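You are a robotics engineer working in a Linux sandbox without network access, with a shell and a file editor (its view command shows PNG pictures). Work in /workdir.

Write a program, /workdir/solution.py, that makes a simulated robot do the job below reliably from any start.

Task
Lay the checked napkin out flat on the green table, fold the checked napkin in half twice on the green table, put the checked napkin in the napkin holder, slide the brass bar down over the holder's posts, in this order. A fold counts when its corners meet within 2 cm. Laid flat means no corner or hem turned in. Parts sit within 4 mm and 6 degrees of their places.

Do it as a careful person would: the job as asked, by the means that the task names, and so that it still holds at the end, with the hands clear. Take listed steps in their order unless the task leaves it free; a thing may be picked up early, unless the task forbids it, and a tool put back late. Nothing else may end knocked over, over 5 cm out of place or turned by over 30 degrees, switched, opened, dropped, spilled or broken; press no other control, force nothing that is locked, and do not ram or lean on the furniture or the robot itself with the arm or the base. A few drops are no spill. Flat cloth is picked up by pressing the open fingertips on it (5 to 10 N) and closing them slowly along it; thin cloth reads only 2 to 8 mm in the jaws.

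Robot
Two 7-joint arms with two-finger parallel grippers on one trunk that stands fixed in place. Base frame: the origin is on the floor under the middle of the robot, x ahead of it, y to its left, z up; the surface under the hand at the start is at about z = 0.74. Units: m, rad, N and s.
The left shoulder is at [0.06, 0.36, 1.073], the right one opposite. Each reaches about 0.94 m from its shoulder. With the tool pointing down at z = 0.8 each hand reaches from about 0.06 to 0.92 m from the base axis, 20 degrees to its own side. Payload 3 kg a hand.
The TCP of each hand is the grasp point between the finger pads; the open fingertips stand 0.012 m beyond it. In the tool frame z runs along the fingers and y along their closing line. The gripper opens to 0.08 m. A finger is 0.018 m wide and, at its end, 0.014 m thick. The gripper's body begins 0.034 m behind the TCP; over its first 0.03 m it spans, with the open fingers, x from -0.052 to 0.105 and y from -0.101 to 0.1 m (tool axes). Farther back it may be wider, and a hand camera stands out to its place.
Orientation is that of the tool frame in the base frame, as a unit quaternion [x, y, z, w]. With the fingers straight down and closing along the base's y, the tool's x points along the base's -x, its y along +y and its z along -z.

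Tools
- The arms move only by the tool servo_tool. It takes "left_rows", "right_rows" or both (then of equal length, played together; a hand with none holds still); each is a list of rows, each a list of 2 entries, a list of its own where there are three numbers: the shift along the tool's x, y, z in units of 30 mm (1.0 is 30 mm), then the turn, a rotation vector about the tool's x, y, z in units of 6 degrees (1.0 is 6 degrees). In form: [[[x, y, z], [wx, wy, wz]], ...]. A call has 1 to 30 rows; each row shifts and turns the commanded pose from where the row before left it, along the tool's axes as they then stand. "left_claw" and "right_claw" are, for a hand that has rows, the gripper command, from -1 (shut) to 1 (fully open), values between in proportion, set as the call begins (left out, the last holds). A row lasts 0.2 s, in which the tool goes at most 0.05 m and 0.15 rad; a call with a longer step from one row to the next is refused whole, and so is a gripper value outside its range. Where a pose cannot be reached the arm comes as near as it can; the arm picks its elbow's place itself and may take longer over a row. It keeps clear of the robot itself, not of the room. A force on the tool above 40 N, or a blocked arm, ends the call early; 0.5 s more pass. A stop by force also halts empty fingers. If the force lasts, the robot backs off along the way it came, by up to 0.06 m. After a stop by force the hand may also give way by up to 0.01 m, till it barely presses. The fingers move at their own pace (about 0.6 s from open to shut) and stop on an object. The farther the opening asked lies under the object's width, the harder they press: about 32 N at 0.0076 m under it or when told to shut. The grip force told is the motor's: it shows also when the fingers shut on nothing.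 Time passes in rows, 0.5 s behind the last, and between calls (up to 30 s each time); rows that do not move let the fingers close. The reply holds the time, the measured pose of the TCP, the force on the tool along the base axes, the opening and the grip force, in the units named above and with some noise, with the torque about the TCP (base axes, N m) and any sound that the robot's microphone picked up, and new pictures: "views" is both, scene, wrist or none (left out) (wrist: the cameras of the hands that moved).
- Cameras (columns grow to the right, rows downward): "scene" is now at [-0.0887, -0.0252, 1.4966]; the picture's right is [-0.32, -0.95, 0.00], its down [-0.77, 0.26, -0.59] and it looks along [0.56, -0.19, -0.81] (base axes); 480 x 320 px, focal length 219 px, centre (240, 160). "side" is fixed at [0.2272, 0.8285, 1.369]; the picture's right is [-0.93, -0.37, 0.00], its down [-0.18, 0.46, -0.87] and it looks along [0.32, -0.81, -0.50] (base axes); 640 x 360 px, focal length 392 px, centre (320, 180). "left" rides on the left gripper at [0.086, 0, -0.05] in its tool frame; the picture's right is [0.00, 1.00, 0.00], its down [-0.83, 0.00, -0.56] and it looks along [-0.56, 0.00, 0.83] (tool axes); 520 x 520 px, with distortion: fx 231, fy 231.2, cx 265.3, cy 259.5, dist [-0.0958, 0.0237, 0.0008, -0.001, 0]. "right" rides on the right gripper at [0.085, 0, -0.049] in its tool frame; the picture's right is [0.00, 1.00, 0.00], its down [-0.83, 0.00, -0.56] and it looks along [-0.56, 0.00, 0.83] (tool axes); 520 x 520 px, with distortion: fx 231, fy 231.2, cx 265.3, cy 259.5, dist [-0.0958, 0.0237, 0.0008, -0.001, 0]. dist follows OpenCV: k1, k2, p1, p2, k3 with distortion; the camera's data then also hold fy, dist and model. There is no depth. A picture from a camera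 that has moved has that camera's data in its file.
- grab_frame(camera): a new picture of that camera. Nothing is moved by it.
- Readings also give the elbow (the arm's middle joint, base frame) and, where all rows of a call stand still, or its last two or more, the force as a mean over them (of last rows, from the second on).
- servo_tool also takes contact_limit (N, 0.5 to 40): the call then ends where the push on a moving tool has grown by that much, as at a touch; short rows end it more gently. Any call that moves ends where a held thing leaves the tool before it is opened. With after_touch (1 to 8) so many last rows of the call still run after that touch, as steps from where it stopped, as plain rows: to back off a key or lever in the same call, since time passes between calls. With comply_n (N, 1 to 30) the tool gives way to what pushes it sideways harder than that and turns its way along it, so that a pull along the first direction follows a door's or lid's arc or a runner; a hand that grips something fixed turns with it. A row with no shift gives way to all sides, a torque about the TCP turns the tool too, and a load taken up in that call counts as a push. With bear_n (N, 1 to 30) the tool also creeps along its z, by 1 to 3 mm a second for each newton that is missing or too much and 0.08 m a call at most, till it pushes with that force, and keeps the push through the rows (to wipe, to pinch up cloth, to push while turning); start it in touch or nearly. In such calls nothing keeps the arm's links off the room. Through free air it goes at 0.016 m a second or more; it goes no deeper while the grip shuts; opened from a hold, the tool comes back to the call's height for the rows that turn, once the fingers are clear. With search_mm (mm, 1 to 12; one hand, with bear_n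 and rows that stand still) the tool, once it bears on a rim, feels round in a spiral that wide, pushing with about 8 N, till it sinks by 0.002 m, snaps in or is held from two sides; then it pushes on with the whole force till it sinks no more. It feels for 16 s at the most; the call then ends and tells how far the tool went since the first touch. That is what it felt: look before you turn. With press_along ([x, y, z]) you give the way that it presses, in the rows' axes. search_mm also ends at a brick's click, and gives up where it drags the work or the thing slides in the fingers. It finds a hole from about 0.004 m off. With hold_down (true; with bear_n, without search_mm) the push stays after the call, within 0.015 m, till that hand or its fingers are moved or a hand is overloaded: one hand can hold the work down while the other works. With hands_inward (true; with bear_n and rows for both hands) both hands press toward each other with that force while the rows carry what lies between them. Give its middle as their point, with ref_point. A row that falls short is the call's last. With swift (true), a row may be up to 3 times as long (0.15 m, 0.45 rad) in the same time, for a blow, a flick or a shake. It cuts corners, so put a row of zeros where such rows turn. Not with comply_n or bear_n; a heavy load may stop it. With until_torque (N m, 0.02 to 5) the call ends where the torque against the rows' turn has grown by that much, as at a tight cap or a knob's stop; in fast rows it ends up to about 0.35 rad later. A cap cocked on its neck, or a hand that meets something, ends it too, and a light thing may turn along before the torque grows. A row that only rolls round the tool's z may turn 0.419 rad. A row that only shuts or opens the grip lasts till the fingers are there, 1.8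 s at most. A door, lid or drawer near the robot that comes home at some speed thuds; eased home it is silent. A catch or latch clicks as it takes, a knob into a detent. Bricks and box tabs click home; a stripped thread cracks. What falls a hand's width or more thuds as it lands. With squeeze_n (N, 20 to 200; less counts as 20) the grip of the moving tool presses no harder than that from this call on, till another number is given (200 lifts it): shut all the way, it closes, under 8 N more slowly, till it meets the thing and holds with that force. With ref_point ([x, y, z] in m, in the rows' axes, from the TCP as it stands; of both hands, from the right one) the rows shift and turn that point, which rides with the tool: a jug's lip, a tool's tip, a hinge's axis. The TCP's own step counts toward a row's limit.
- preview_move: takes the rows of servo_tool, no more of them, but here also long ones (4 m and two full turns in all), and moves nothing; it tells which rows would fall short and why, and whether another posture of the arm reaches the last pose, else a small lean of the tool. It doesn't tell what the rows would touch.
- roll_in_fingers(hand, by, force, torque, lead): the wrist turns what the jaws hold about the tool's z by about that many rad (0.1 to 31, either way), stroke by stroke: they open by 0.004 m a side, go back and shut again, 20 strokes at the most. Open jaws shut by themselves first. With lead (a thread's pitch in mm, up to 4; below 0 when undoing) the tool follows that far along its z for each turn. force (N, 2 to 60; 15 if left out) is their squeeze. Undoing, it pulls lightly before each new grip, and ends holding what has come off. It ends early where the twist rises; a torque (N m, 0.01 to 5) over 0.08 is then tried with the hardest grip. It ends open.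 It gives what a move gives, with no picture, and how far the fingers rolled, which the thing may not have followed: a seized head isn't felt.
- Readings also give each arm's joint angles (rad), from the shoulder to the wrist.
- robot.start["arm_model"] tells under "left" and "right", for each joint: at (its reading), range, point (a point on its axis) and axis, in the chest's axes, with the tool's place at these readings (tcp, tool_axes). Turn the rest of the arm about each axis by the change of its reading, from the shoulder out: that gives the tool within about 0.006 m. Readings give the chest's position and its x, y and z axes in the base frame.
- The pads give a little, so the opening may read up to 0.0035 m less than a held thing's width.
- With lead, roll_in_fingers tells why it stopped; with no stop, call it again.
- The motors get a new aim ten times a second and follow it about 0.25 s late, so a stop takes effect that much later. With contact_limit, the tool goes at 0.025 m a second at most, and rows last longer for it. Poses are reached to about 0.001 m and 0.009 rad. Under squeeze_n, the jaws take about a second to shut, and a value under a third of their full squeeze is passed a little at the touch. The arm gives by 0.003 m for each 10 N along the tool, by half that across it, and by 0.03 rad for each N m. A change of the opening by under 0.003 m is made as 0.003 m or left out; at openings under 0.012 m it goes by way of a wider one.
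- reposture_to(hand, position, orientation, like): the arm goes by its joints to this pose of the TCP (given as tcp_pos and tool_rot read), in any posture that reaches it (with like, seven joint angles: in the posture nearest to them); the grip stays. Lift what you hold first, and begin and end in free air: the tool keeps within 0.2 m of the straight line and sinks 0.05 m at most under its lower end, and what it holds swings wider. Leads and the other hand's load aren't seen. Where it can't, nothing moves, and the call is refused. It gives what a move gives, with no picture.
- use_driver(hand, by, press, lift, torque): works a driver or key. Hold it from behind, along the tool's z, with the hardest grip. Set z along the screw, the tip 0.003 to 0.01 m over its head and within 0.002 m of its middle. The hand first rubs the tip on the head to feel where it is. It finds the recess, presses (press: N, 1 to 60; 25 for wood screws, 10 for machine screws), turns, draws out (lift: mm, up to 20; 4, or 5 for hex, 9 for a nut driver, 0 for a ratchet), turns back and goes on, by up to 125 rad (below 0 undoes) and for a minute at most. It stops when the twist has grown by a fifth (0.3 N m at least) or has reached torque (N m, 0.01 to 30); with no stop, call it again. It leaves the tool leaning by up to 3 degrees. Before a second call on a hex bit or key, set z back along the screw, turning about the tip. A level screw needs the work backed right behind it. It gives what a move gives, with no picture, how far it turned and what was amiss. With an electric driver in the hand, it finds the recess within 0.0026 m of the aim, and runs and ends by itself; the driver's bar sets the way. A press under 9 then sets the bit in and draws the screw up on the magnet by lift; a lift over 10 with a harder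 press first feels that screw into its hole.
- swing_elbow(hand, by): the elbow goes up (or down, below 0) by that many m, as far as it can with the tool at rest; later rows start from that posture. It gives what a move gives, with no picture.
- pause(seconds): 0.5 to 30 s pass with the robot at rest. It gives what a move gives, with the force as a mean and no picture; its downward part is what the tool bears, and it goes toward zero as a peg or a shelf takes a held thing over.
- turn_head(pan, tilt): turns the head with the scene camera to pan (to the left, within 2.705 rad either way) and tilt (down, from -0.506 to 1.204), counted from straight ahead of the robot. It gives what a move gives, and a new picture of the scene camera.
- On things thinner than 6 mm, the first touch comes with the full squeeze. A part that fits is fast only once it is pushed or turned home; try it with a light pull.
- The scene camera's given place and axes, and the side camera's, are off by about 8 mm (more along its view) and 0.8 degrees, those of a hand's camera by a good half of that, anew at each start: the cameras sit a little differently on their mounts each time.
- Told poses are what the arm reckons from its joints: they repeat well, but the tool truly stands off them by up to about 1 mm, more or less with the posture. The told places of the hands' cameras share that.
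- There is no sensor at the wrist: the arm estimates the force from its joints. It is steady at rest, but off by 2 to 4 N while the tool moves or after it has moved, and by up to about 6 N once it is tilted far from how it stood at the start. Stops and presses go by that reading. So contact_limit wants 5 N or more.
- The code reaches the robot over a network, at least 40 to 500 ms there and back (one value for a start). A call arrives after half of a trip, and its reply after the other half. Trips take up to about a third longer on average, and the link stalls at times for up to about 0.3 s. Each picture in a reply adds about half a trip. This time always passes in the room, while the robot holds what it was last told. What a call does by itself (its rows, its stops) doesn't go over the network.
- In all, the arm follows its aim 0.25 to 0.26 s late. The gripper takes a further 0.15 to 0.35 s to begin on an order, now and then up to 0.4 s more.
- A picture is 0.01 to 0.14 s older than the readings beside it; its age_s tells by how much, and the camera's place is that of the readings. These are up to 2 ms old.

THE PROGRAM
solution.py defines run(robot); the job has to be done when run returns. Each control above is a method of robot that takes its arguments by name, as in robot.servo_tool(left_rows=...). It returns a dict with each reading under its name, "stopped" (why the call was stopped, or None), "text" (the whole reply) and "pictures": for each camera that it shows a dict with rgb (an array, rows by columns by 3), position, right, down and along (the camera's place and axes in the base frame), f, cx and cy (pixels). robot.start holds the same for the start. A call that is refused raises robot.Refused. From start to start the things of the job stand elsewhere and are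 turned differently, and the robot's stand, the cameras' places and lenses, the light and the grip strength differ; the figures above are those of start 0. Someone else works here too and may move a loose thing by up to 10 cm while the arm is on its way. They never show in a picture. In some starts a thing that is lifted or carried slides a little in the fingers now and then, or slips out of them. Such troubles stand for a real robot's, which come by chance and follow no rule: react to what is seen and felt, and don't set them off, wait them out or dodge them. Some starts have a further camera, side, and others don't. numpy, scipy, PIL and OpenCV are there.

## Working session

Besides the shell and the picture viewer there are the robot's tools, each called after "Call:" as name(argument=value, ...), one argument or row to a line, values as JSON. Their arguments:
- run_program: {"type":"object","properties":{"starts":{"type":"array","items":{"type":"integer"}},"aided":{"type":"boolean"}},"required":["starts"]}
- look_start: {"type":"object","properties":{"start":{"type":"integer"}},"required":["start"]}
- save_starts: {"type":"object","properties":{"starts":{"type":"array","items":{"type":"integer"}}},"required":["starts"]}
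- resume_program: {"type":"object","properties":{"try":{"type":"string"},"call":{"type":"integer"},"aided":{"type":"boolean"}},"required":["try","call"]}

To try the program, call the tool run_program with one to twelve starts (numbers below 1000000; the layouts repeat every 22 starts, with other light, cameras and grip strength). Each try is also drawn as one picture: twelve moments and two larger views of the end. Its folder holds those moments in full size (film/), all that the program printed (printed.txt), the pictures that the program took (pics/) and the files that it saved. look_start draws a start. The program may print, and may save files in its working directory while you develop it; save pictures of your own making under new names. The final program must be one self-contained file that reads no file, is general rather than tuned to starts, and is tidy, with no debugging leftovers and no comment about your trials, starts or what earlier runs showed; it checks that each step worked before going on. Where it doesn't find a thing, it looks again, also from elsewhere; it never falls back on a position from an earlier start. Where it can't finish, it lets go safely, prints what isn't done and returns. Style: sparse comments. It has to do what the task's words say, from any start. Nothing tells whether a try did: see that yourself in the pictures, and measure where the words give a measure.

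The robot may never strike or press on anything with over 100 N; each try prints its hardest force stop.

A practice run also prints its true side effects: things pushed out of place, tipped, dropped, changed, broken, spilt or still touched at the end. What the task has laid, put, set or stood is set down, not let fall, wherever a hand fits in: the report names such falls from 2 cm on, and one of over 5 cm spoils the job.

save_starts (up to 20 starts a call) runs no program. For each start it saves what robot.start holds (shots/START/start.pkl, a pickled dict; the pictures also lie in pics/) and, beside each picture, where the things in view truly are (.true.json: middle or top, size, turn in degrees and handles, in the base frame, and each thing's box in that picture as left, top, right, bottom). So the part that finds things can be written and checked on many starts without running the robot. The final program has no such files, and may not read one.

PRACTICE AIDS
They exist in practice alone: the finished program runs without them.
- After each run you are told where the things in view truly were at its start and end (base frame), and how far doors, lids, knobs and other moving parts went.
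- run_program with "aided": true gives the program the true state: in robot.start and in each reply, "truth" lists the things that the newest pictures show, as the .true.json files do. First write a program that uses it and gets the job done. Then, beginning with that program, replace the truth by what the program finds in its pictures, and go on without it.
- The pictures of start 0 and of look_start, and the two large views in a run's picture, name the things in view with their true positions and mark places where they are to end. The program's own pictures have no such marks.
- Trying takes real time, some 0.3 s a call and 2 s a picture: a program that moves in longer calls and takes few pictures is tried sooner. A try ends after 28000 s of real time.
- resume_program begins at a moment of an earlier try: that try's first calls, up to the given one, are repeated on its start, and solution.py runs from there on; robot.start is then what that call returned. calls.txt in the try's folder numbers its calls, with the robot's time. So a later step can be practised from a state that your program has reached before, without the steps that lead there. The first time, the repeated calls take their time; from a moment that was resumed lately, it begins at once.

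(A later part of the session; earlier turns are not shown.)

```bash
cd /workdir && cat src/job.py src/station.py
```

```text
# How far inside the edge the outer and the inner finger stand: at the strip's end, and at the crease of the second fold.
END, OVERHANG = (0.003, 0.052), 0.032


class Job(Flattening):
    def __init__(self, robot):
        super().__init__(robot)
        self.done = 0

    def midline_grips(self, shape):
        """Grips near both ends of the line that halves the napkin across the track."""
        corners, ends = self.corners(shape), []
        for near, far, sense in zip(corners[:2], corners[:1:-1], (-1, 1)):
            along = unit(far - near)
            inward = sense * left_of(along)
            a, b = (shape.inside(p + 0.035 * inward, way, 0) for p, way in ((near, along), (far, -along)))
            middle, count = shape.halfway(a, b)
            log('   halfway %.1f count %.2f len %.3f' % ((middle - (a + b) / 2) @ along * 1000, count, norm(b - a)))  #dev
            middle = middle if abs(count - SIDE / CHECK) < 0.8 else (a + b) / 2
            ends.append(shape.inside(middle - 0.02 * inward, inward, 0) + 0.035 * inward)
        grips = self.double_grip(ends)
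        draw(shape, [], 'mid', ends)  #dev
        return grips if self.reachable(grips) else None

    def fold_along_middle(self, grips):
        """Pinches the napkin up along its middle, so that its halves hang together, and lays them down."""
        if not self.pinch(grips, gaps=(0.045,), force=14):
            return False
        way = ((0, 0.19), (0.03, 0.155), (0.09, 0.11), (0.17, 0.06), (0.22, 0.035), (0.25, 0.022), (0.27, 0.013))
        up = grips["left"][0], 0.19, heading(self.chord())
        stations = self.first_fitting([[up] + [(self.track(top - s, 0.04), z, ACROSS) for s, z in way] for top in (0.42, 0.4, 0.38, 0.35)])
        self.carry(stations[:2], 0.03)
        self.bot.call("pause", seconds=1)
        self.lay(self.abreast(stations[2:]), 0.02)
        self.napkin = stations[-1][0] + self.chord() / 2 + 0.07 * U
        self.let_go(HANDS, 0.04)
        self.released, self.trailing = [], U
        return True

    def is_folded(self, shape, length):
        """Tells whether the outline is half a napkin wide and this long, with no layer standing out."""
        short, long = map(norm, shape.sides())
        log('folded?', '%.4f %.4f fill %.3f' % (short, long, shape.area / short / long)); gaps(self.bot, 'FOLDED', False); draw(shape, [], 'folded'); keep(self.bot, shape.view, 'folded')  #dev
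        return (0.155 < short < SIDE / 2 + 0.015 and length - 0.02 < long < length + 0.017
                and shape.area > 0.88 * short * long and shape.is_smooth())

    def shove(self, hand, shape, crease, goal, turn):
        """Slides the folded napkin's middle to the goal and turns it, with the fingertips in line with its crease."""
        middle = shape.box().mean(0)
        self.go(self.alone(hand))
        rot = tool(either_way(hand, (middle + goal) / 2, crease + turn / 2) - turn / 2)
        self.stroke({hand: (middle, rot)}, 0.08, goal - middle, turn)
        self.napkin = goal

    def end_grips(self, shape):
        """Grips across the strip's near end, a place on that end before each, and the direction along the strip."""
        left, right = self.corners(shape)[:2]
        across = unit(right - left)
        along = left_of(across)
        edge = [shape.inside(p, along, 0) for p in (left + 0.022 * across, right - 0.016 * across)]
        grips = self.double_grip([p + np.mean(END) * along for p in edge], slide=np.ptp(END) / 2 * along)
        draw(shape, [], 'end', edge)  #dev
        return self.reachable(grips) and (grips, edge, along)

    def fold_over(self, shape, grips, edge, along):
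        """Pushes the strip's near end against the inner fingers, so that both layers rise in one loop, and lays it on the far end."""
        if not self.pinch(grips, np.arange(np.ptp(END), 0.012, -0.012), DEV.get('force2', 20), along):
            return False
        DEV['at']('up')  #dev
        bot, across = self.bot, heading(self.chord())
        chord = np.mean([shape.inside(p + SIDE * along, -along, 0) - p for p in edge], 0) + DEV.get('bias', 0.014) * left_of(along)
        along, half, held = unit(chord), norm(chord) / 2, END[1]
        top, end = half - held - 0.015, 2 * half - held + 0.002
        way = ((held + 0.045, 0.05), (half - 0.02, top), (half + 0.02, top), (end - 0.035, 0.05), (end, 0.012))
        self.lay(self.abreast([(edge[0] + s * along, z, across) for s, z in way]), 0.02)
        self.napkin = np.mean(edge, 0) + 0.75 * chord
        self.let_go(HANDS, 0.03)
        gaps(bot, 'loose'); DEV['at']('loose')  #dev
        self.smooth({hand: (bot.tips(hand)[:2] - 0.03 * along, bot.rot(hand)) for hand in HANDS}, along)
        return True

    def fold_strip(self):
        """Slides the strip to where both hands reach both its ends, and folds it. Tells whether that was done."""
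        bearing = heading(self.in_holder(0.113, -0.125) - SHOULDER["left"]) - 3.5
        place, axis = SHOULDER["left"] + 0.87 * towards(bearing), bearing + 85
        for _ in range(7):
            shape = self.survey()
            if not self.is_folded(shape, SIDE):
                break
            crease = heading(shape.sides()[1])
            turn = wrap(axis - crease - 45, 180) + 45
            log('   off', 1000 * (shape.box().mean(0) - place), turn)  #dev
            grips = abs(turn) < 4 and norm(shape.box().mean(0) - place) < 0.016 and self.end_grips(shape)
            if not grips:
                self.shove("right", shape, crease, place, turn)
                self.trailing = -W
            elif self.fold_over(shape, *grips):
                return True
        return False

    def fold_twice(self):
        self.done = 0
        grips = self.flatten(self.midline_grips)
        self.done = 1
        return self.fold_along_middle(grips) and self.fold_strip()

    def stow(self, facing):
        """Slides the napkin, whose last fold faces this way, out over the table's left end and takes it from there."""
        self.find_holder()
        for _ in range(10):
            shape = self.survey()
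            if not self.is_folded(shape, SIDE / 2):
                return False
            self.done = 2
            middle, facing = shape.box().mean(0), facing + wrap(heading(shape.sides()[1]) - facing, 90)
            (x, y), turn = self.holder_xy(middle), float(np.clip(wrap(90 - facing), -90, 90))
            if y < -0.06 or abs(turn) > 8:
                goal = self.in_holder(0.25, 0 if x > 0.22 else min(y, -0.28))
                self.shove("right" if y < 0.06 else "left", shape, facing + 90, goal, turn)
                facing += turn
                continue
            edge = np.array([self.in_holder(0.225, 0)[0], table_edge(shape.view, self.in_holder(0.26, 0.17), Y)[1]])
            depth = norm(shape.inside(middle + SIDE / 4 * towards(facing), -towards(facing), 0) - middle)
            log('   end %.4f depth %.4f turn %.1f' % (edge[1], depth, turn))  #dev
            self.shove("left", shape, facing + 90, edge + (OVERHANG - depth) * Y, turn)
            if self.clamp(edge) and self.bring():
                return self.lies_in_holder()
        return False

    def clamp(self, edge):
        """Grips the fold that stands out over this place on the table's left end, with one finger above it and one below."""
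        bot, rot = self.bot, tool(0, -80 * Y)
        p = xyz(edge + 0.005 * Y, TABLE + 0.004) - rot.apply(0.012 * UP)
        way = [(p + xyz(s * Y, z), tool(0, -lean * Y)) for s, z, lean in ((0.02, 0.16, 40), (0.06, 0.06, 80), (0.045, 0, 80))]
        bot.move({"left": way}, **claws(["left"], 0.08))
        DEV['at']('before')  #dev
        if bot.move({"left": (p, rot)}, step=0.008, contact_limit=8):
            for opening in (0.05, 0.025, 0):
                bot.jaws(["left"], opening)
        DEV['at']('shut')  #dev
        st(bot, 'clamped')  #dev
        if not 0.0008 < bot.gap("left") < 0.02:
            bot.jaws(["left"], 0.08)
            bot.move({"left": way[::-1]}, step=0.02)
            return False
        way = [(p + xyz(-s * Y, z), tool(0, -lean * Y)) for s, z, lean in ((0, 0.02, 70), (0.01, 0.06, 45), (0.04, 0.125, 15), (0.11, 0.19, 0))]
        bot.move({"left": way}, step=0.015, turn=5)
        return self.holds(["left"])

    def bring(self):
        """Draws what hangs from the left hand in over the holder's far wall, which combs its layers straight, and lays it down."""
        bot, ahead, way = self.bot, towards(self.holder[1] + 90), []
        for x, z, lean in ((0.2, 0.165, 0), (0.17, 0.138, 0), (0.08, 0.135, 0), (0.05, 0.11, 8), (0.01, 0.075, 18), (-0.035, 0.035, 27), (-0.06, 0.014, 30)):
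            rot = tool(self.holder[1] - 180, -lean * ahead)
            way.append((tip_at(self.in_holder(x, 0), FLOOR + z, rot), rot))
        bot.move({"left": way[0]}, step=0.025)
        DEV['at']('hang')  #dev
        self.napkin = bot.pos("left")[:2]
        if not self.holds(["left"]):
            return False
        self.lay({"left": way[1:]}, 0.015)
        DEV['at']('laid')  #dev
        bot.jaws(["left"], 0.016)
        bot.shift(["left"], xyz(0.012 * ahead, 0.002), xyz(0.03 * ahead, 0.016), xyz(0.04 * ahead, 0.07), step=0.008)
        DEV['at']('free')  #dev
        self.napkin = self.in_holder(0, 0)
        return True

    def lies_in_holder(self):
        """Tells whether the napkin's checks form a smooth square between the holder's walls."""
        self.look_again()
        shape = Outline(self.look(self.holder[0], 0.32), self.holder[0], FLOOR + 0.006, (0.4, 0.4))
        keep(self.bot, shape.view, 'in'); corners(self.bot); gaps(self.bot, 'STOWED', False); draw(shape, [], 'in')  #dev
        if not shape.found:
            return False
        short, long = map(norm, shape.sides())
        farthest = max(abs(self.holder_xy(xy)).max() for xy in shape.line)
        log('in? %.3f %.3f %.3f' % (short, long, farthest))  #dev
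        return short > 0.147 and long < 0.18 and farthest < INSIDE + 0.004 and shape.is_smooth()

    def bar_in_hand(self, view, expected):
        """The pose of the bar's top face in the tool's axes, measured near the expected one; None if it isn't there."""
        p, rot = self.bot.pos("right"), self.bot.rot("right")
        pose = self.bot.gap("right") > 0.02 and find_held_bar(view, p + rot.apply(expected[0]), rot * expected[1])
        keep(self.bot, view, 'held'); pose and log('   INHAND', 1000 * (rot.inv().apply(pose[0] - p) - expected[0]), (expected[1].inv() * rot.inv() * pose[1]).as_rotvec(degrees=True), miss(self.bot, 'brass bar', (pose[0], heading(pose[1].apply([1, 0, 0])))), self.bot.gap('right'))  #dev
        return pose and (rot.inv().apply(pose[0] - p), rot.inv() * pose[1])

    def draw_bar_back(self, shift):
        """Slides the bar away from the holder, with the fingertips on its top."""
        bot, (top, angle) = self.bot, self.bar
        rot = tool(either_way("right", top, angle))
        bot.move(self.arcs({"right": (tip_at(top, top[2] + 0.015, rot), rot)}), **claws(["right"], 0.06))
        if not bot.shift(["right"], -0.022 * UP, step=0.005, contact_limit=6):
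            bot.shift(["right"], 0 * UP, 0 * UP, shift, step=0.004, bear_n=12)
        st(bot, 'bar drawn')  #dev
        bot.shift(["right"], 0.05 * UP)

    def take_bar(self):
        """Grasps the bar so that the hand's camera sees one of its holes, and gives its pose in the hand, or None."""
        bot, (top, angle) = self.bot, self.bar
        rot = tool(angle, -16 * towards(angle))
        p = tip_at(top[:2] - 0.028 * towards(angle), top[2] - 0.012, rot)
        bot.move(self.arcs({"right": (p + 0.025 * UP, rot)}), **claws(["right"], 0.042))
        bot.move({"right": (p, rot)}, step=0.005, contact_limit=8)
        held = None
        if norm(bot.pos("right") - p) < 0.005:
            bot.jaws(["right"], 0)
            held = rot.inv().apply(top - bot.pos("right")), rot.inv() * level(angle)
            post_in_hole = norm(top[:2] - POST * towards(angle) - self.in_holder(0, -POST)) < 0.01
            held = held if post_in_hole else self.bar_in_hand(bot.view("right"), held)
        st(bot, 'bar taken')  #dev
        return held

    def bar_to(self, held, xy, z, angle):
        """The hand's pose that puts the top face of the held bar there."""
        rot = level(angle) * held[1].inv()
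        return xyz(xy, z) - rot.apply(held[0]), rot

    def thread_bar(self, taken):
        """Slides the held bar down over the posts, or else puts it back where it lay."""
        bot, above, (home, angle) = self.bot, POST_TOP + 0.024, self.bar
        stations = [(home, above + 0.025, angle), (self.holder[0], above + 0.025, self.holder[1])]
        if self.holder_xy(home)[0] < -0.12 and abs(angle - self.holder[1]) < 25:
            low = ((-0.05, SEATED + 0.012), (-0.035, above + 0.004), (0, above + 0.004))
            stations = [(home, SEATED + 0.012, angle)] + [(self.in_holder(x, 0), z, self.holder[1]) for x, z in low]
        way = [self.bar_to(taken, *station) for station in stations]
        bot.move({"right": way}, step=0.025, turn=4)
        for x, y in ((0, 0), (0, 0), (0, 0.002), (0, -0.002), (0.002, 0), (-0.002, 0)):
            view = bot.view("right")
            held = self.bar_in_hand(view, taken)
            pos, rot, agrees = HOLDER.fit(view, self.holder[0], level(self.holder[1]), LYING)
            log('   holder %.2f' % agrees.mean(), miss(bot, 'napkin holder', (pos, heading(rot.apply([1, 0, 0])))))  #dev
            if not held or agrees.mean() < 0.3:
                break
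            self.holder = pos, heading(rot.apply([1, 0, 0]))
            hover, seat = (self.bar_to(held, self.in_holder(x, y), z, self.holder[1]) for z in (above, SEATED - 0.002))
            if not bot.move({"right": hover}, step=0.005, turn=2, contact_limit=9):
                continue
            log('   hover', x, y, bar_off(bot))  #dev
            bot.move({"right": seat}, step=0.005, contact_limit=9)
            st(bot, 'bar down')  #dev
            if bot.pos("right")[2] < seat[0][2] + 0.01 or bot.gap("right") < 0.02:
                return
            bot.move({"right": (hover[0] + 0.02 * UP, None)}, step=0.01)
        if bot.gap("right") > 0.02:
            bot.move({"right": way[::-1]}, step=0.02, turn=4)
            bot.move({"right": self.bar_to(taken, home, home[2] - 0.003, angle)}, step=0.005, contact_limit=8)

    def seat_bar(self):
        for _ in range(12):
            self.find_holder()
            self.find_bar()
            (x, y), z = self.holder_xy(self.bar[0]), self.bar[0][2]
            if abs(x) < 0.006 and abs(y) < 0.008 and z < SEATED + 0.008 and abs(self.bar[1] - self.holder[1]) < 2.5:
                return
            if z < RIM and 0.113 < abs(x) < 0.156:
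                self.draw_bar_back(xyz(self.in_holder(0.165 * np.sign(x), y) - self.bar[0][:2], 0))
                continue
            held = self.take_bar()
            if held:
                self.thread_bar(held)
            self.let_go(["right"], 0.042)
        raise Failed("the bar did not go over the posts")

    def work(self):
        self.find_layout()
        while not DEV['bar'] and not (self.fold_twice() and self.stow(heading(-U))):  #dev=while not (self.fold_twice() and self.stow(heading(-U))):
            if self.moves_left <= 0:
                raise Failed("the folds did not hold")
            self.moves_left -= 1
            self.look_again()
        self.done = 3
        self.seat_bar()
        self.done = 4

    def withdraw(self):
        """Sets down whatever the hands hold and takes them clear."""
        bot = self.bot
        for hand in HANDS:
            if 0.0008 < bot.gap(hand) < 0.03:
                bot.move({hand: (xyz(bot.pos(hand), TABLE + 0.016), None)}, step=0.005, contact_limit=8)
                self.let_go([hand], 0.05)
        bot.move({hand: (xyz(bot.pos(hand), max(bot.pos(hand)[2], TABLE + 0.2)), None) for hand in HANDS})


STEPS = ("laying the napkin flat", "folding it twice", "putting it in the holder", "sliding the bar over the posts")


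def run(robot):
    job = Job(robot)
    try:
        job.work()
    except (Failed, robot.Refused) as trouble:
        print(f"Stopped: {trouble}. Not done: {', '.join(STEPS[job.done:])}.")
    job.withdraw()
    log('END', job.done, 'real %.0f' % (time.time() - T0), 't %.0f' % job.bot.s['t'])  #dev


# The napkin is laid along a track beside the holder, where both hands reach: U runs along it and W from left to right.
ACROSS = -65.0
U, W = towards(ACROSS + 90), towards(ACROSS)
PARKED = {"left": np.array([0.42, 0.35, TABLE + 0.27]), "right": np.array([0.45, -0.4, TABLE + 0.3])}
CAMERA = np.array([0.086, 0, -0.05])


class Failed(Exception):
    pass


class Station:
    """The robot at the table: finds the things there and gets the hands about."""

    def __init__(self, robot):
        self.bot = Bot(robot)
        self.holder = self.bar = None
        self.napkin = np.array([0.55, -0.6])

    def arcs(self, goals):
        """Ways up, across and down to the goals."""
        ways = {}
        for hand, (p, rot) in goals.items():
            here, top = self.bot.pos(hand), TABLE + 0.13
            out = here[:2] - SHOULDER[hand]
            ways[hand] = [(xyz(SHOULDER[hand] + unit(out) * max(norm(out), 0.37), max(here[2], top)), None),
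                          (xyz(p, max(p[2], top)), rot), (p, rot)]
        return ways

    def go(self, goals):
        """Takes empty hands to poses in free air, and untwists the arms where that is needed."""
        bot = self.bot
        if goals:
            bot.move(self.arcs(goals), **claws(goals, 0.08))
        for hand, (p, rot) in goals.items():
            if norm(bot.pos(hand) - p) > 0.015:
                bot.move(self.arcs({hand: (p, rot)}))
            if norm(bot.pos(hand) - p) > 0.015 or abs(bot.s[hand + "_joint angles"][2]) > 0.7:
                log('REPOSTURE', hand, bot.pos(hand), p)  #dev
                bot.reposture(hand, p, rot)

    def alone(self, hand):
        """The goal that takes the other hand out of this one's way, unless it is there already."""
        other = HANDS[hand == "left"]
        return {other: (PARKED[other], tool(ACROSS * (other == "left")))} if norm(self.bot.pos(other) - PARKED[other]) > 0.015 else {}

    def look(self, xy, height, yaw=0, hand="right"):
        """A picture by the hand's camera from above this place."""
        rot = tool(yaw, -16 * towards(yaw))
        self.go({**self.alone(hand), hand: (xyz(xy, TABLE + height) - rot.apply(CAMERA), rot)})
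        return self.bot.view(hand)

    def overhead(self, xy, hand="right"):
        """The place nearest to xy over which the hand's camera can stand."""
        out = xy - SHOULDER[hand]
        return SHOULDER[hand] + unit(out) * np.clip(norm(out), 0.32, 0.64)

    def locate(self, name, finder, places, height):
        """Looks from one place after the other until the thing shows, and then measures it from straight above."""
        for xy in places:
            for _ in range(3):
                pose = finder(self.look(self.overhead(xy), height))
                if not pose:
                    break
                if norm(self.overhead(pose[0][:2]) - self.overhead(xy)) < 0.02:
                    log('FOUND', name, pose, miss(self.bot, name, pose))  #dev
                    return pose
                xy = pose[0][:2]
        raise Failed(f"the {name} was not found")

    def find_holder(self):
        places = [self.holder[0][:2]] if self.holder else []
        places += [np.array(xy) for xy in ((0.45, -0.05), (0.6, -0.1), (0.45, 0.15), (0.45, -0.3), (0.6, -0.4), (0.5, -0.65))]
        self.holder = self.locate("napkin holder", find_holder_in, places, 0.32)

    def find_bar(self):
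        places = [self.bar[0][:2]] if self.bar else []
        places += [self.in_holder(x, y) for x, y in ((-0.16, 0), (0, 0), (-0.1, -0.2), (-0.1, 0.15), (0.15, 0), (0.1, -0.25))]
        self.bar = self.locate("brass bar", find_bar_in, places, 0.27)

    def find_layout(self):
        self.go(self.alone("right"))
        self.find_holder()
        poses = ((0.05, 0.06, 0.34, 0), (-0.05, 0.05, 0.27, 170), (0.04, -0.07, 0.35, 90), (-0.06, -0.05, 0.28, 0))
        mount = find_mount([self.look(self.in_holder(x, y), height, yaw) for x, y, height, yaw in poses], *self.holder)
        log('MOUNT', mount)  #dev
        if mount is not None:
            self.bot.mount["right"] = mount
        self.find_holder()
        self.find_bar()
        beside = self.in_holder(0, -0.3)
        edge = table_edge(self.look(self.overhead(beside - [0.1, 0]), 0.38), beside, -X)
        self.front = min(edge[0], self.bar[0][0])
        self.lay_track()

    def look_again(self):
        """Follows the holder and the bar, should they have been moved; the napkin may hide them."""
        for find in (self.find_holder, self.find_bar):
            with contextlib.suppress(Failed):
                find()
        self.lay_track()

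    def lay_track(self):
        passing = self.holder[0][:2] + 0.211 * W
        self.near = passing + U * (max(0.293, self.front + 0.028) - passing[0]) / U[0]
        self.near[1] = min(self.near[1], -0.345)
        log('LAYOUT', self.front, self.near)  #dev

    def in_holder(self, x, y):
        """A place by the holder's own axes: its posts stand on y."""
        pos, angle = self.holder
        return pos[:2] + x * towards(angle - 90) + y * towards(angle)

    def holder_xy(self, p):
        return level(90 - self.holder[1]).apply(xyz(p, RIM) - self.holder[0])[:2]

    def track(self, along, across):
        return self.near + along * U + across * W

    def surface(self, xy):
        return FLOOR if abs(self.holder_xy(xy)).max() < INSIDE else TABLE

    def survey(self):
        """The napkin's outline."""
        others = [self.track(0.2, 0.15), self.track(0.1, 0.45), self.holder[0][:2], self.track(0.5, 0.3), self.track(0.5, -0.1)]
        for xy in [self.napkin] + others:
            for height in (0.38, 0.42, 0.5):
                hand = "left" if norm(xy - SHOULDER["right"]) > max(norm(xy - SHOULDER["left"]), 0.66) else "right"
                shape = Outline(self.look(self.overhead(xy, hand), height, hand=hand), self.overhead(xy, hand), self.surface(xy) + 0.002)
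                if not shape.found:
                    break
                xy = self.napkin = shape.centre
                if shape.whole or height == 0.5:
                    corners(self.bot)  #dev
                    return shape
        raise Failed("the napkin was not found")

    def is_clear(self, poses):
        """Tells whether a gripper in these poses keeps off the holder, its board and the bar."""
        spans = [((x, -0.12, RIM - 0.007), (x, 0.12, RIM - 0.007)) for x in (-0.113, -INSIDE, INSIDE, 0.113)]
        for side in (-1, 1):
            spans += [((-0.113, side * y, RIM), (0.113, side * y, RIM)) for y in (INSIDE, 0.125)]
            spans += [((0, side * POST, RIM), (0, side * POST, POST_TOP)), ((-0.19, side * 0.15, BOARD), (0.118, side * 0.15, BOARD))]
        points = [np.linspace(*(xyz(self.in_holder(x, y), z) for x, y, z in span), 20) for span in spans]
        points = np.vstack(points + [self.bar[0] + np.outer(np.linspace(-0.135, 0.135, 20), xyz(towards(self.bar[1]), 0))])
        for p, rot in poses:
            x, y, z = rot.inv().apply(points - p).T
            body = (z < -0.029) & (((abs(x + 0.008) < 0.05) & (abs(y) < 0.106)) | ((x > 0) & (x < 0.111) & (abs(y) < 0.022)))
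            if (body | ((z < 0.016) & (abs(x) < 0.016) & (abs(y) < 0.058))).any():
                return False
        return True

    def fits(self, ways):
        """Tells whether the arms can go these ways without meeting anything."""
        return all(map(self.is_clear, self.bot.paths(ways, 0.012, 8).values())) and self.bot.can(ways)


def table_edge(view, xy, way):
    """Where the table ends, followed this way from a place on it."""
    ray = xy + np.outer(np.arange(0, 0.4, 0.001), way)
    band = ray[:, None] + np.outer(np.linspace(-0.15, 0.15, 100), left_of(way))
    rgb, seen = view.sample(np.dstack([band, np.full(band.shape[:2], TABLE)]))
    red, blue, _ = view.tints(cv2.blur(rgb, (3, 3)))
    green = (seen & (abs(red) < 0.1) & (abs(blue) < 0.12)).mean(1) > 0.25
    return ray[::-1][ndimage.binary_opening(green, iterations=15)[::-1].argmax()]
```

```bash
cd /workdir && cat src/shape.py src/xlib.py src/guard.py; grep -h -B2 -A1 "leant" runs/128_*/log.txt | cut -c1-330 | head -40; grep HOLDERMOVED runs/128_*/printed.txt | awk '{print $1,$2,$3,$4,$5,$6}' | head -20
```

```text
SIDE = 0.33
CHECK = SIDE / 28
BITE = 0.06


class Outline:
    """The napkin's silhouette as a closed line (anticlockwise, 2 mm steps), with the run of its checks."""

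    def __init__(self, view, centre, z, size=(0.7, 0.9)):
        self.view = view
        self.grid = grid = Grid(centre, size, 0.0015)
        self.mask, seen = cloth_mask(view, grid, z)
        self.area = self.mask.sum() * grid.res ** 2
        self.share = self.area / SIDE ** 2
        self.found = self.share > 0.02
        if not self.found:
            return
        seen[[0, -1]] = seen[:, [0, -1]] = False
        self.whole = not (grow(self.mask, 2) & ~seen).any()
        self.centre = grid.xy[self.mask].mean(0)
        self.rgb = view.sample(grid.at(z))[0]
        line = max(cv2.findContours(self.mask.astype(np.uint8), cv2.RETR_EXTERNAL, cv2.CHAIN_APPROX_NONE)[0], key=len)
        line = ndimage.gaussian_filter1d(grid.world(line[:, 0]), 1.0, axis=0, mode="wrap")
        if cross(line, np.roll(line, -1, 0)).sum() < 0:
            line = line[::-1]
        line = np.vstack([line, line[:1]])
        run = np.r_[0, np.cumsum(np.linalg.norm(np.diff(line, axis=0), axis=1))]
        self.line = np.stack([np.interp(np.arange(0, run[-1], 0.002), run, c) for c in line.T], 1)
        self.depth = (ndimage.distance_transform_edt(self.mask) - ndimage.distance_transform_edt(~self.mask)) * grid.res
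        self.stripes = np.sqrt(np.maximum(view.tints(self.rgb)[0] - 0.15, 0))
        xx, xy, yy = (ndimage.gaussian_filter(self.stripes, 2, order=order) for order in ((2, 0), (1, 1), (0, 2)))
        weave = (xx - yy + 2j * xy) ** 2 * (self.depth > 0.007)
        self.weave = ndimage.gaussian_filter(weave, 7) / (ndimage.gaussian_filter(np.abs(weave), 7) + 1e-12)

    def read(self, image, xy):
        col, row = np.moveaxis(self.grid.pixel(xy), -1, 0)
        return ndimage.map_coordinates(image, [np.atleast_1d(row), np.atleast_1d(col)], order=1)

    def askew(self, xy, direction):
        """The angle between a direction and the checks at these places, in degrees."""
        return abs(wrap(np.degrees(np.angle(self.read(self.weave, xy).mean())) / 4 - heading(direction), 90))

    def is_smooth(self):
        """Tells whether the checks run along the outline's sides nearly everywhere."""
        along = (self.weave * np.exp(-4j * np.radians(heading(self.sides()[1])))).real
        log('   smooth %.2f' % np.percentile(along[self.depth > 0.012], 5))  #dev
        return np.percentile(along[self.depth > 0.012], 5) > 0.17

    def tips(self):
        """The convex vertices; 'score' tells how much each looks like one of the napkin's own corners."""
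        line, n = self.line, len(self.line)
        back, ahead = np.roll(line, 11, 0) - line, np.roll(line, -11, 0) - line
        angle = np.degrees(np.arctan2(cross(ahead, back), (ahead * back).sum(1))) % 360
        tips = []
        for i in np.flatnonzero((angle <= ndimage.minimum_filter1d(angle, 19, mode="wrap")) & (angle < 158)):
            arms = [line[(i + s * np.arange(3, 19)) % n] for s in (1, -1)]
            (p, a, bend_a), (q, b, bend_b) = fit_line(arms[0]), fit_line(arms[1])
            opening = np.degrees(np.arctan2(cross(a, b), a @ b)) % 360
            at = p + a * cross(q - p, b) / cross(a, b) if 40 < opening < 140 else line[i]
            blunt = norm(at - line[i])
            at = at if blunt < 0.008 else line[i]
            inward = towards(heading(a) + opening / 2)
            skew = np.hypot(self.askew(at + 0.025 * a + 0.012 * inward, a), self.askew(at + 0.025 * b + 0.012 * inward, b))
            cost = ((opening - 90) / 20) ** 2 + (skew / 20) ** 2 + (blunt / 0.009) ** 2 + ((bend_a + bend_b) / 0.005) ** 2
            tips.append(dict(at=at, index=i, ahead=a, back=b, inward=inward, opening=opening, blunt=blunt, score=np.exp(-cost)))
        return tips

    def sharp(self, places, within=0.012):
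        """Tells for each place whether the outline has a right-angled tip there."""
        tips = [tip["at"] for tip in self.tips() if tip["blunt"] < 0.008 and tip["opening"] < 112]
        return [any(norm(tip - xy) < within for tip in tips) for xy in places]

    def hems(self, tips):
        """Pairs of tips with the cloth to the left of their chord, and the log odds that one whole hem joins them."""
        line, n, cells = self.line, len(self.line), self.grid.xy[self.mask]
        tangent = (np.roll(line, -6, 0) - np.roll(line, 6, 0)) @ [1, 1j]
        tangent /= np.abs(tangent) + 1e-9
        along_checks = (self.read(self.weave, line + 0.014 * np.c_[-tangent.imag, tangent.real]) / tangent ** 4).real
        bulk = [np.sum(np.linalg.norm(cells - tip["at"], axis=1) < 0.06) * self.grid.res ** 2 / (np.pi * 0.03 ** 2) for tip in tips]
        for a, bulk_a in zip(tips, bulk):
            for b, bulk_b in zip(tips, bulk):
                arc = (a["index"] + np.arange((b["index"] - a["index"]) % n)) % n
                along = unit(b["at"] - a["at"])
                if 0.19 < norm(b["at"] - a["at"]) < 0.42 and np.mean(cross(cells - a["at"], along) > 0) < 0.35:
                    bulge = max(cross(line[arc] - a["at"], along).max(), 0)
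                    yield a, b, (1.1 + 1.7 * (a["score"] + b["score"]) - 1.45 * (bulk_a + bulk_b) - 19 * bulge
                                 - 14 * abs(0.002 * len(arc) - SIDE) + 1.8 * along_checks[arc[8:-8]].mean())

    def bite(self, target, closing):
        """The place near the target where both open fingertips stand well on the cloth."""
        shifts = np.mgrid[-0.04:0.041:0.002, -0.04:0.041:0.002].reshape(2, -1).T
        cost = np.linalg.norm(shifts, axis=1)
        for side in (-1, 1):
            cost += 1.5 * np.maximum(0.008 - self.read(self.depth, target + shifts + side * (BITE / 2 + 0.005) * towards(closing)), 0)
        return target + shifts[cost.argmin()]

    def inside(self, start, way, depth):
        """The first place that lies this deep within the outline, on a ray that begins a little before start."""
        ray = start + np.outer(np.arange(-0.04, 0.12, 0.001), way)
        return ray[np.argmax(self.read(self.depth, ray) >= depth)]

    def halfway(self, a, b):
        """The place between two hems that has equally many checks to either side, and the number of all these checks."""
        along, run = unit(b - a), np.arange(0, norm(b - a), 0.001)
        band = a + run[:, None, None] * along + np.linspace(-CHECK, CHECK, 12)[:, None] * left_of(along)
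        profile = self.read(self.stripes, band).mean(1)
        wave = (profile - ndimage.gaussian_filter1d(profile, 15)) * np.exp(-1j * np.pi * run / CHECK)
        count = np.unwrap(np.angle(ndimage.gaussian_filter1d(wave, 14, mode="constant"))) / np.pi + run / CHECK + 0.5
        return a + along * np.interp(round((count[0] + count[-1]) / 2), count, run), count[-1] - count[0]

    def corners(self, first):
        """The outline's four outermost places, anticlockwise from the one that lies most in the direction first."""
        box = np.roll(self.box(), -np.argmax(self.box() @ first), 0)
        return np.array([self.line[np.argmax(self.line @ (box[i] - box[i - 2]))] for i in range(4)])

    def sides(self):
        box = self.box()
        return sorted((box[1] - box[0], box[2] - box[1]), key=norm)

    def box(self):
        """The corners of the smallest rectangle round the outline, anticlockwise."""
        corners = cv2.boxPoints(cv2.minAreaRect((self.line * 1000).astype(np.float32))).astype(float) / 1000
        return corners if cross(corners[1] - corners[0], corners[2] - corners[1]) > 0 else corners[::-1]


def fit_line(points):
    middle = points.mean(0)
    along = np.linalg.svd(points - middle, full_matrices=False)[2][0]
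    along = along if along @ (points[-1] - points[0]) > 0 else -along
    return middle, along, np.std(cross(points - middle, along))

import time,pickle
np.set_printoptions(precision=3,suppress=True,linewidth=250,legacy='1.25')
T0=time.time()
DEV=dict(moves=80,real=2400,bar=False,each=lambda b,g:0,at=lambda tag:0)
LOG=open('log.txt','w')
def log(*a):
    print(*a,file=LOG,flush=True)
def thing(b,name):
    return next((t for t in b.s.get('truth',None) or [] if t['name']==name and 'centre' in t),None)
def st(b,tag):
    log(tag,'t%.0f'%b.s['t'],*[f"| {h[0]} {b.pos(h)} Fz{b.force(h)[2]} g{b.gap(h)} {b.s[h+'_grip_force']}" for h in HANDS if norm(b.pos(h)-PARKED[h])>.02])
HP=[None]
def corners(b):
    h=thing(b,'napkin holder')
    if h:
        p=np.r_[h['centre'][:2],h['yaw']/1000]
        if HP[0] is not None and norm(p-HP[0])>.002: log('HOLDERMOVED',(p-HP[0])*1000)
        HP[0]=p
    n=thing(b,'checked napkin')
    if n: log('     K call',NCALL[0],'real %.0f'%(time.time()-T0),n['own_corners'],n['lies_open'],'top',n['top_z'])
    else: log('     K call',NCALL[0],'real %.0f'%(time.time()-T0),'[[]] 0 top')
def gaps(b,tag,look=True):
    if 'truth' not in b.s: return
    if look: b.view('right')
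    n=thing(b,'checked napkin')
    if n:
        k=np.array(n['own_corners']); u=np.c_[[U,W,[0,0]],UP]; near=[(i,m) for i in range(4) for m in range(i) if norm(k[i]-k[m])<.12]
        log('   GAPS',tag,'max %.0f'%max([0]+[1000*norm((k[i]-k[m])[:2]) for i,m in near]),*['%d%d%s'%(i,m,(u@(k[i]-k[m])*1000).round().astype(int).tolist()) for i,m in near],'top',n['top_z'],'at',n['centre'][:2])
def miss(b,name,pose):
    t=thing(b,name)
    return t and np.r_[(pose[0]-t['centre'])[:2]*1000,(pose[0][2]-t['centre'][2])*1000,wrap(pose[1]-t['yaw'],180)].round(1)
def bar_off(b):
    if 'truth' not in b.s: return
    b.view('right'); t,h=thing(b,'brass bar'),thing(b,'napkin holder')
    return t and h and (np.subtract(t['centre'],h['centre'])*1000,wrap(t['yaw']-h['yaw'],90))
_call=Bot.call
NCALL=[0]
def _logged(self,name,**a):
    r=_call(self,name,**a); NCALL[0]+=1
    extra=[l for l in r['text'].split('\n') if not l.startswith(('t:','left_','right_','chest','head','left joints allow','right joints allow','stops so far','hardest press'))]
    if extra and name!='grab_frame': log('   !!',NCALL[0],name,r['t'],' / '.join(extra)[:220])
    return r
Bot.call=_logged
NPIC=[0]
def draw(o,tips=(),tag='',extra=()):
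    if not o.found: return
    im=o.rgb.clip(0,255).astype(np.uint8).copy()
    for t in tips:
        c=tuple(o.grid.pixel(t['at']).round().astype(int).tolist())
        cv2.circle(im,c,4,(0,0,255) if t['score']>.3 else (255,255,0),1); cv2.putText(im,'%.0f'%(100*t['score']),(c[0]+5,c[1]),0,.6,(0,0,0),2)
    for p in extra: cv2.drawMarker(im,tuple(o.grid.pixel(p).round().astype(int).tolist()),(0,255,255),0,13,2)
    r,c=o.grid.pixel(o.centre)[::-1]
    im=cv2.getRectSubPix(im,(380,380),(float(c),float(r)))
    cv2.imwrite('d%02d_%s.png'%(NPIC[0],tag),im[:,:,::-1]); NPIC[0]+=1
NKEEP=[0]
def keep(b,view,tag):
    pickle.dump(dict({k:(v.astype(np.uint8) if k=='rgb' else v) for k,v in view.__dict__.items()},truth=b.s.get('truth')),open('k%02d_%s.pkl'%(NKEEP[0],tag),'wb')); NKEEP[0]+=1
_run=run
def run(robot):
    import traceback
    try: _run(robot)
    except Exception: log('CRASH',traceback.format_exc()); print('CRASH')
   span 0.229
   stations [ 0.325 -0.417] [ 0.715 -0.235]
   !! 83 servo_tool 161.6 the left forearm leant on something, up to 5 N / stopped in row 25 (left hand): the force on the tool passed its limit at 40 N (the readings are from after the stop); the commanded pose is now the measured one
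   !! 84 servo_tool 162.6 stopped in row 2 (left hand): the force on the tool passed its limit at 40 N (the readings are from after the stop); the commanded pose is now the measured one
--
   span 0.377
   stations [ 0.319 -0.404] [ 0.709 -0.222]
   !! 277 servo_tool 497.3 the left forearm leant on something, up to 15 N / stopped in row 25 (left hand): the arm was blocked (forearm on something outside); the commanded pose is now the measured one
   !! 278 servo_tool 498.2 the left forearm leant on something, up to 24 N / stopped in row 1 (left hand): the arm was blocked (forearm on something outside); the commanded pose is now the measured one
laid t498 | l [ 0.697 -0.223  0.774] Fz0.4 g0.0 18.5 | r [ 0.856 -0.565  0.763] Fz0.1 g0.0126 23.8
   !! 279 servo_tool 500.3 the left forearm leant on something, up to 18 N
REPOSTURE left [0.417 0.349 1.01 ] [0.42 0.35 1.01]
--
   span 0.273
   stations [ 0.319 -0.405] [ 0.709 -0.223]
   !! 294 servo_tool 562.1 the left forearm leant on something, up to 38 N / stopped in row 25 (left hand): the arm was blocked (forearm on something outside); the commanded pose is now the measured one
   !! 295 servo_tool 563.1 the left forearm leant on something, up to 42 N / stopped in row 1 (left hand): the arm was blocked (forearm on something outside); the commanded pose is now the measured one
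laid t563 | l [ 0.7   -0.224  0.777] Fz-0.9 g0.0028 6.4 | r [ 0.82  -0.472  0.764] Fz1.3 g0.002 42.0
   !! 296 servo_tool 565.0 the left forearm leant on something, up to 12 N
REPOSTURE left [0.421 0.351 1.009] [0.42 0.35 1.01]
--
   span 0.286
   stations [ 0.319 -0.379] [ 0.709 -0.198]
   !! 614 servo_tool 1231.2 the left forearm leant on something, up to 33 N / stopped in row 26 (left hand): the arm was blocked; the commanded pose is now the measured one
   !! 615 servo_tool 1232.3 the left forearm leant on something, up to 22 N / stopped in row 1 (left hand): the arm was blocked (forearm on something outside); the commanded pose is now the measured one
laid t1232 | l [ 0.702 -0.201  0.785] Fz1.4 g0.0031 4.6 | r [ 0.823 -0.457  0.763] Fz1.1 g0.0129 20.9
   !! 616 servo_tool 1234.8 the left forearm leant on something, up to 10 N
   !! 617 servo_tool 1237.1 the left forearm leant on something, up to 6 N
     K call 619 real 2605 [[0.704, -0.164, 0.745], [0.641, -0.399, 0.741], [0.817, -0.475, 0.741], [0.71, -0.178, 0.74]] 0.47 top 0.78
--
   span 0.369
   stations [ 0.319 -0.378] [ 0.709 -0.196]
   !! 73 servo_tool 165.4 the left forearm leant on something, up to 13 N / stopped in row 25 (left hand): the arm was blocked (forearm on something outside); the commanded pose is now the measured one
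   !! 74 servo_tool 166.7 the left forearm leant on something, up to 21 N
laid t167 | l [ 0.703 -0.193  0.768] Fz0.3 g0.0017 45.1 | r [ 0.86  -0.53   0.762] Fz1.5 g0.002 44.6
   !! 75 servo_tool 168.6 the left forearm leant on something, up to 22 N
   !! 76 servo_tool 170.5 the left forearm leant on something, up to 10 N
     K call 78 real 341 [[0.633, -0.165, 0.741], [0.604, -0.493, 0.741], [0.873, -0.559, 0.749], [0.629, -0.35, 0.748]] 0.61 top 0.757
```

```bash
cd /workdir && cat seq2.py; python3 seq2.py 128 | cut -c1-900; cat mo.py; ls runs/128_start12 | tr '\n' ' '
```

```text
import sys,glob,re,os
for d in sorted(glob.glob('/workdir/runs/'+sys.argv[1]+'*'),key=lambda d:int(d.split('start')[-1])):
    out=[]
    for l in open(d+'/log.txt'):
        m=re.search(r'K call (\d+) real (\d+) .*\]\] ([\d.]+) top',l)
        if m: op=m[3]; call=m[1]
        m=re.match(r'DRAW (\d+) (\S*)',l)
        if 'GAPS' in l: out.append('%s%s'%(l.split()[1][0].lower(),l.split()[3]))
        elif l.startswith('SURVEY'): out.append(op[1:] if float(op)<1 else '1.')
        elif l.startswith('MISS'): out.append('MISS')
        elif 'halfway' in l and out[-1]!='MID': out.append('MID')
        elif l.startswith('in?'): out.append(l.strip())
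        elif '!!' in l and 'by as much' not in l: out.append('!slip' if 'left the' in l or 'slip' in l else '!')
        elif l.startswith('CRASH'): out.append('CRASH')
    print(d.split('start')[-1].ljust(3),' '.join(out),'\n')
0   .22 .4 .49 .49 .51 .51 .52 .7 .96 .97 .97 MID f14 .48 .47 .46 .53 .57 .61 .89 .94 .68 .92 .96 .36 .43 .43 .34 .32 .37 .36 .29 .38 .29 .38 .31 .33 

1   .25 .36 .45 ! ! .43 ! ! .82 .73 .92 .99 MID f7 ! ! ! ! .51 .34 .39 .41 !slip ! ! ! .32 .36 .37 ! ! .78 .68 .88 .94 ! ! .82 .72 .65 .78 .88 !slip MISS .88 ! ! ! ! ! ! .82 .67 .92 .97 .97 MID f6 .48 .44 .44 .5 !slip ! ! .38 

12  .26 .4 .33 .48 .3 .29 .38 .35 .43 .29 .47 .42 .41 .31 .44 .57 MISS .58 .69 .89 ! .91 .91 .79 .71 .65 .58 .75 .9 .85 .94 .48 MISS .5 .42 ! ! .45 .72 .72 .96 .97 .96 .74 .98 .98 .97 .47 .5 

13  .25 .36 .42 ! ! ! ! ! ! .44 .84 .77 .85 .94 ! .83 .73 .99 .99 MID f8 ! ! ! ! .48 .4 .45 .5 .45 .39 .33 .32 .38 .35 .25 MISS .24 .33 .35 .36 ! ! .34 .3 

14  .29 .37 .36 .32 .34 ! ! ! ! MISS .36 ! .23 .35 .45 ! ! ! ! .43 .69 .77 .66 .87 .92 .92 .77 .71 .66 MISS .63 .63 .83 ! .84 .39 .4 MISS .38 .3 .35 .4 .7 .64 ! ! .66 .43 .23 .23 .32 .29 .24 

15  .29 .36 .41 .41 .61 .68 MISS .68 .65 ! ! ! .82 .86 .86 .65 .87 .88 ! ! ! ! ! ! ! ! MISS .87 .71 .97 .97 MID ! ! ! .81 .71 .79 .76 .99 MID f6 !slip !slip .51 .33 .42 ! ! ! ! .42 .39 .55 MISS .55 MISS .56 .59 .42 ! ! .39 .48 .49 .34 .44 .29 

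16  .22 .53 .52 .48 .46 .46 .22 .22 .44 .42 .42 .46 ! .39 ! ! .29 .39 .45 .46 ! ! ! .79 .67 ! .61 .62 .87 ! .92 .92 .82 .77 .83 .93 .4 .27 .34 .26 .28 .33 .52 .66 .82 .88 .88 .75 .82 .74 

17  .28 .47 .56 ! ! ! .52 .43 .41 .44 .42 ! .32 .28 .42 .41 .35 .33 .33 ! .42 ! ! .38 .64 .78 .79 .8 .85 ! .9 .85 .77 .87 .91 MISS .86 MISS .86 MISS .85 MISS .84 .53 .53 .62 .91 .96 MID f21 .49 ! ! ! ! .47 .44 

18  .27 .54 .25 .28 .29 .3 .33 .3 .29 .34 ! ! .32 .36 .37 .68 .74 .95 MID f18 .5 .29 .43 .47 .46 ! .47 .3 .34 .34 .28 .27 .25 .25 

19  .28 .37 .41 .41 ! ! .36 .49 .49 .39 .53 .33 .4 .29 .3 ! .33 ! ! ! .35 .46 ! ! ! ! .44 .55 .31 .34 .46 .46 .71 .69 .68 .8 .66 .7 .77 .99 .99 .99 MID f17 ! ! ! ! .49 

20  .23 .35 .32 ! ! ! ! .61 .56 .58 MISS .57 .42 .47 .67 .79 .98 MID f13 ! .51 .31 .33 .31 .31 .35 .35 .48 .4 .75 .73 ! .74 MISS .76 .42 .46 ! ! .47 .55 .49 .53 

21  .21 .34 .32 ! .63 .74 .86 .93 ! ! ! .89 .75 .88 .98 MID .53 .38 .38 .32 .38 .6 .59 .74 .95 MID f17 ! ! ! ! .5 .31 .32 .38 .36 ! .26 .31 .34 .73 .76 .92 .98 MID f15 ! ! ! ! .5 

import sys,cv2,numpy as np
# mo.py out cols size files...
out,cols,size=sys.argv[1],int(sys.argv[2]),int(sys.argv[3])
ims=[]
for f in sys.argv[4:]:
    im=cv2.imread(f)
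    if im is None: continue
    s=size/max(im.shape[:2]); im=cv2.resize(im,None,fx=s,fy=s,interpolation=cv2.INTER_AREA if s<1 else cv2.INTER_CUBIC)
    cv2.putText(im,f.split('/')[-1][:-4],(4,16),0,0.5,(0,255,255),1)
    ims.append(im)
H=max(i.shape[0] for i in ims);W=max(i.shape[1] for i in ims)
ims=[cv2.copyMakeBorder(i,0,H-i.shape[0],0,W-i.shape[1],cv2.BORDER_CONSTANT) for i in ims]
while len(ims)%cols: ims.append(ims[0]*0)
cv2.imwrite(out,np.vstack([np.hstack(ims[r:r+cols]) for r in range(0,len(ims),cols)]))
calls.txt d00_trail.png d01_trail.png d02_trail.png d03_trail.png d04_fetch-0.8.png d05_nearF-2.3.png d06_far-0.9.png d07_fetch0.6.png d08_trail.png d09_diag-1.1.png d10_fetch1.4.png d11_nearF0.4.png d12_trail.png d13_nearF-1.4.png d14_fetch-0.6.png d15_nearO-0.4.png d16_nearO-0.7.png d17_drag.png d18_pull.png d19_brush.png d20_brush.png d21_nearF-0.2.png d22_fetch3.0.png d23_fetch1.1.png d24_nearO-0.6.png d25_farO1.8.png d26_pull.png d27_pull.png d28_pull.png d29_trail.png d30_diag-1.6.png d31_trail.png d32_fetch-1.0.png d33_nearF0.1.png d34_nearO1.3.png d35_drag.png d36_pull.png d37_brush.png d38_brush.png d39_nearO-1.5.png d40_drag.png d41_pull.png d42_brush.png d43_brush.png d44_trail.png d45_diag-0.9.png d46_end.png film film.png log.txt pics printed.txt solution.py 
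```

```bash
cd /workdir && python3 mo.py /tmp/a.png 8 240 runs/128_start12/d*.png; python3 mo.py /tmp/b.png 8 240 runs/128_start14/d*.png; python3 mo.py /tmp/c.png 8 240 runs/128_start16/d*.png
```

```text
(no output)
```

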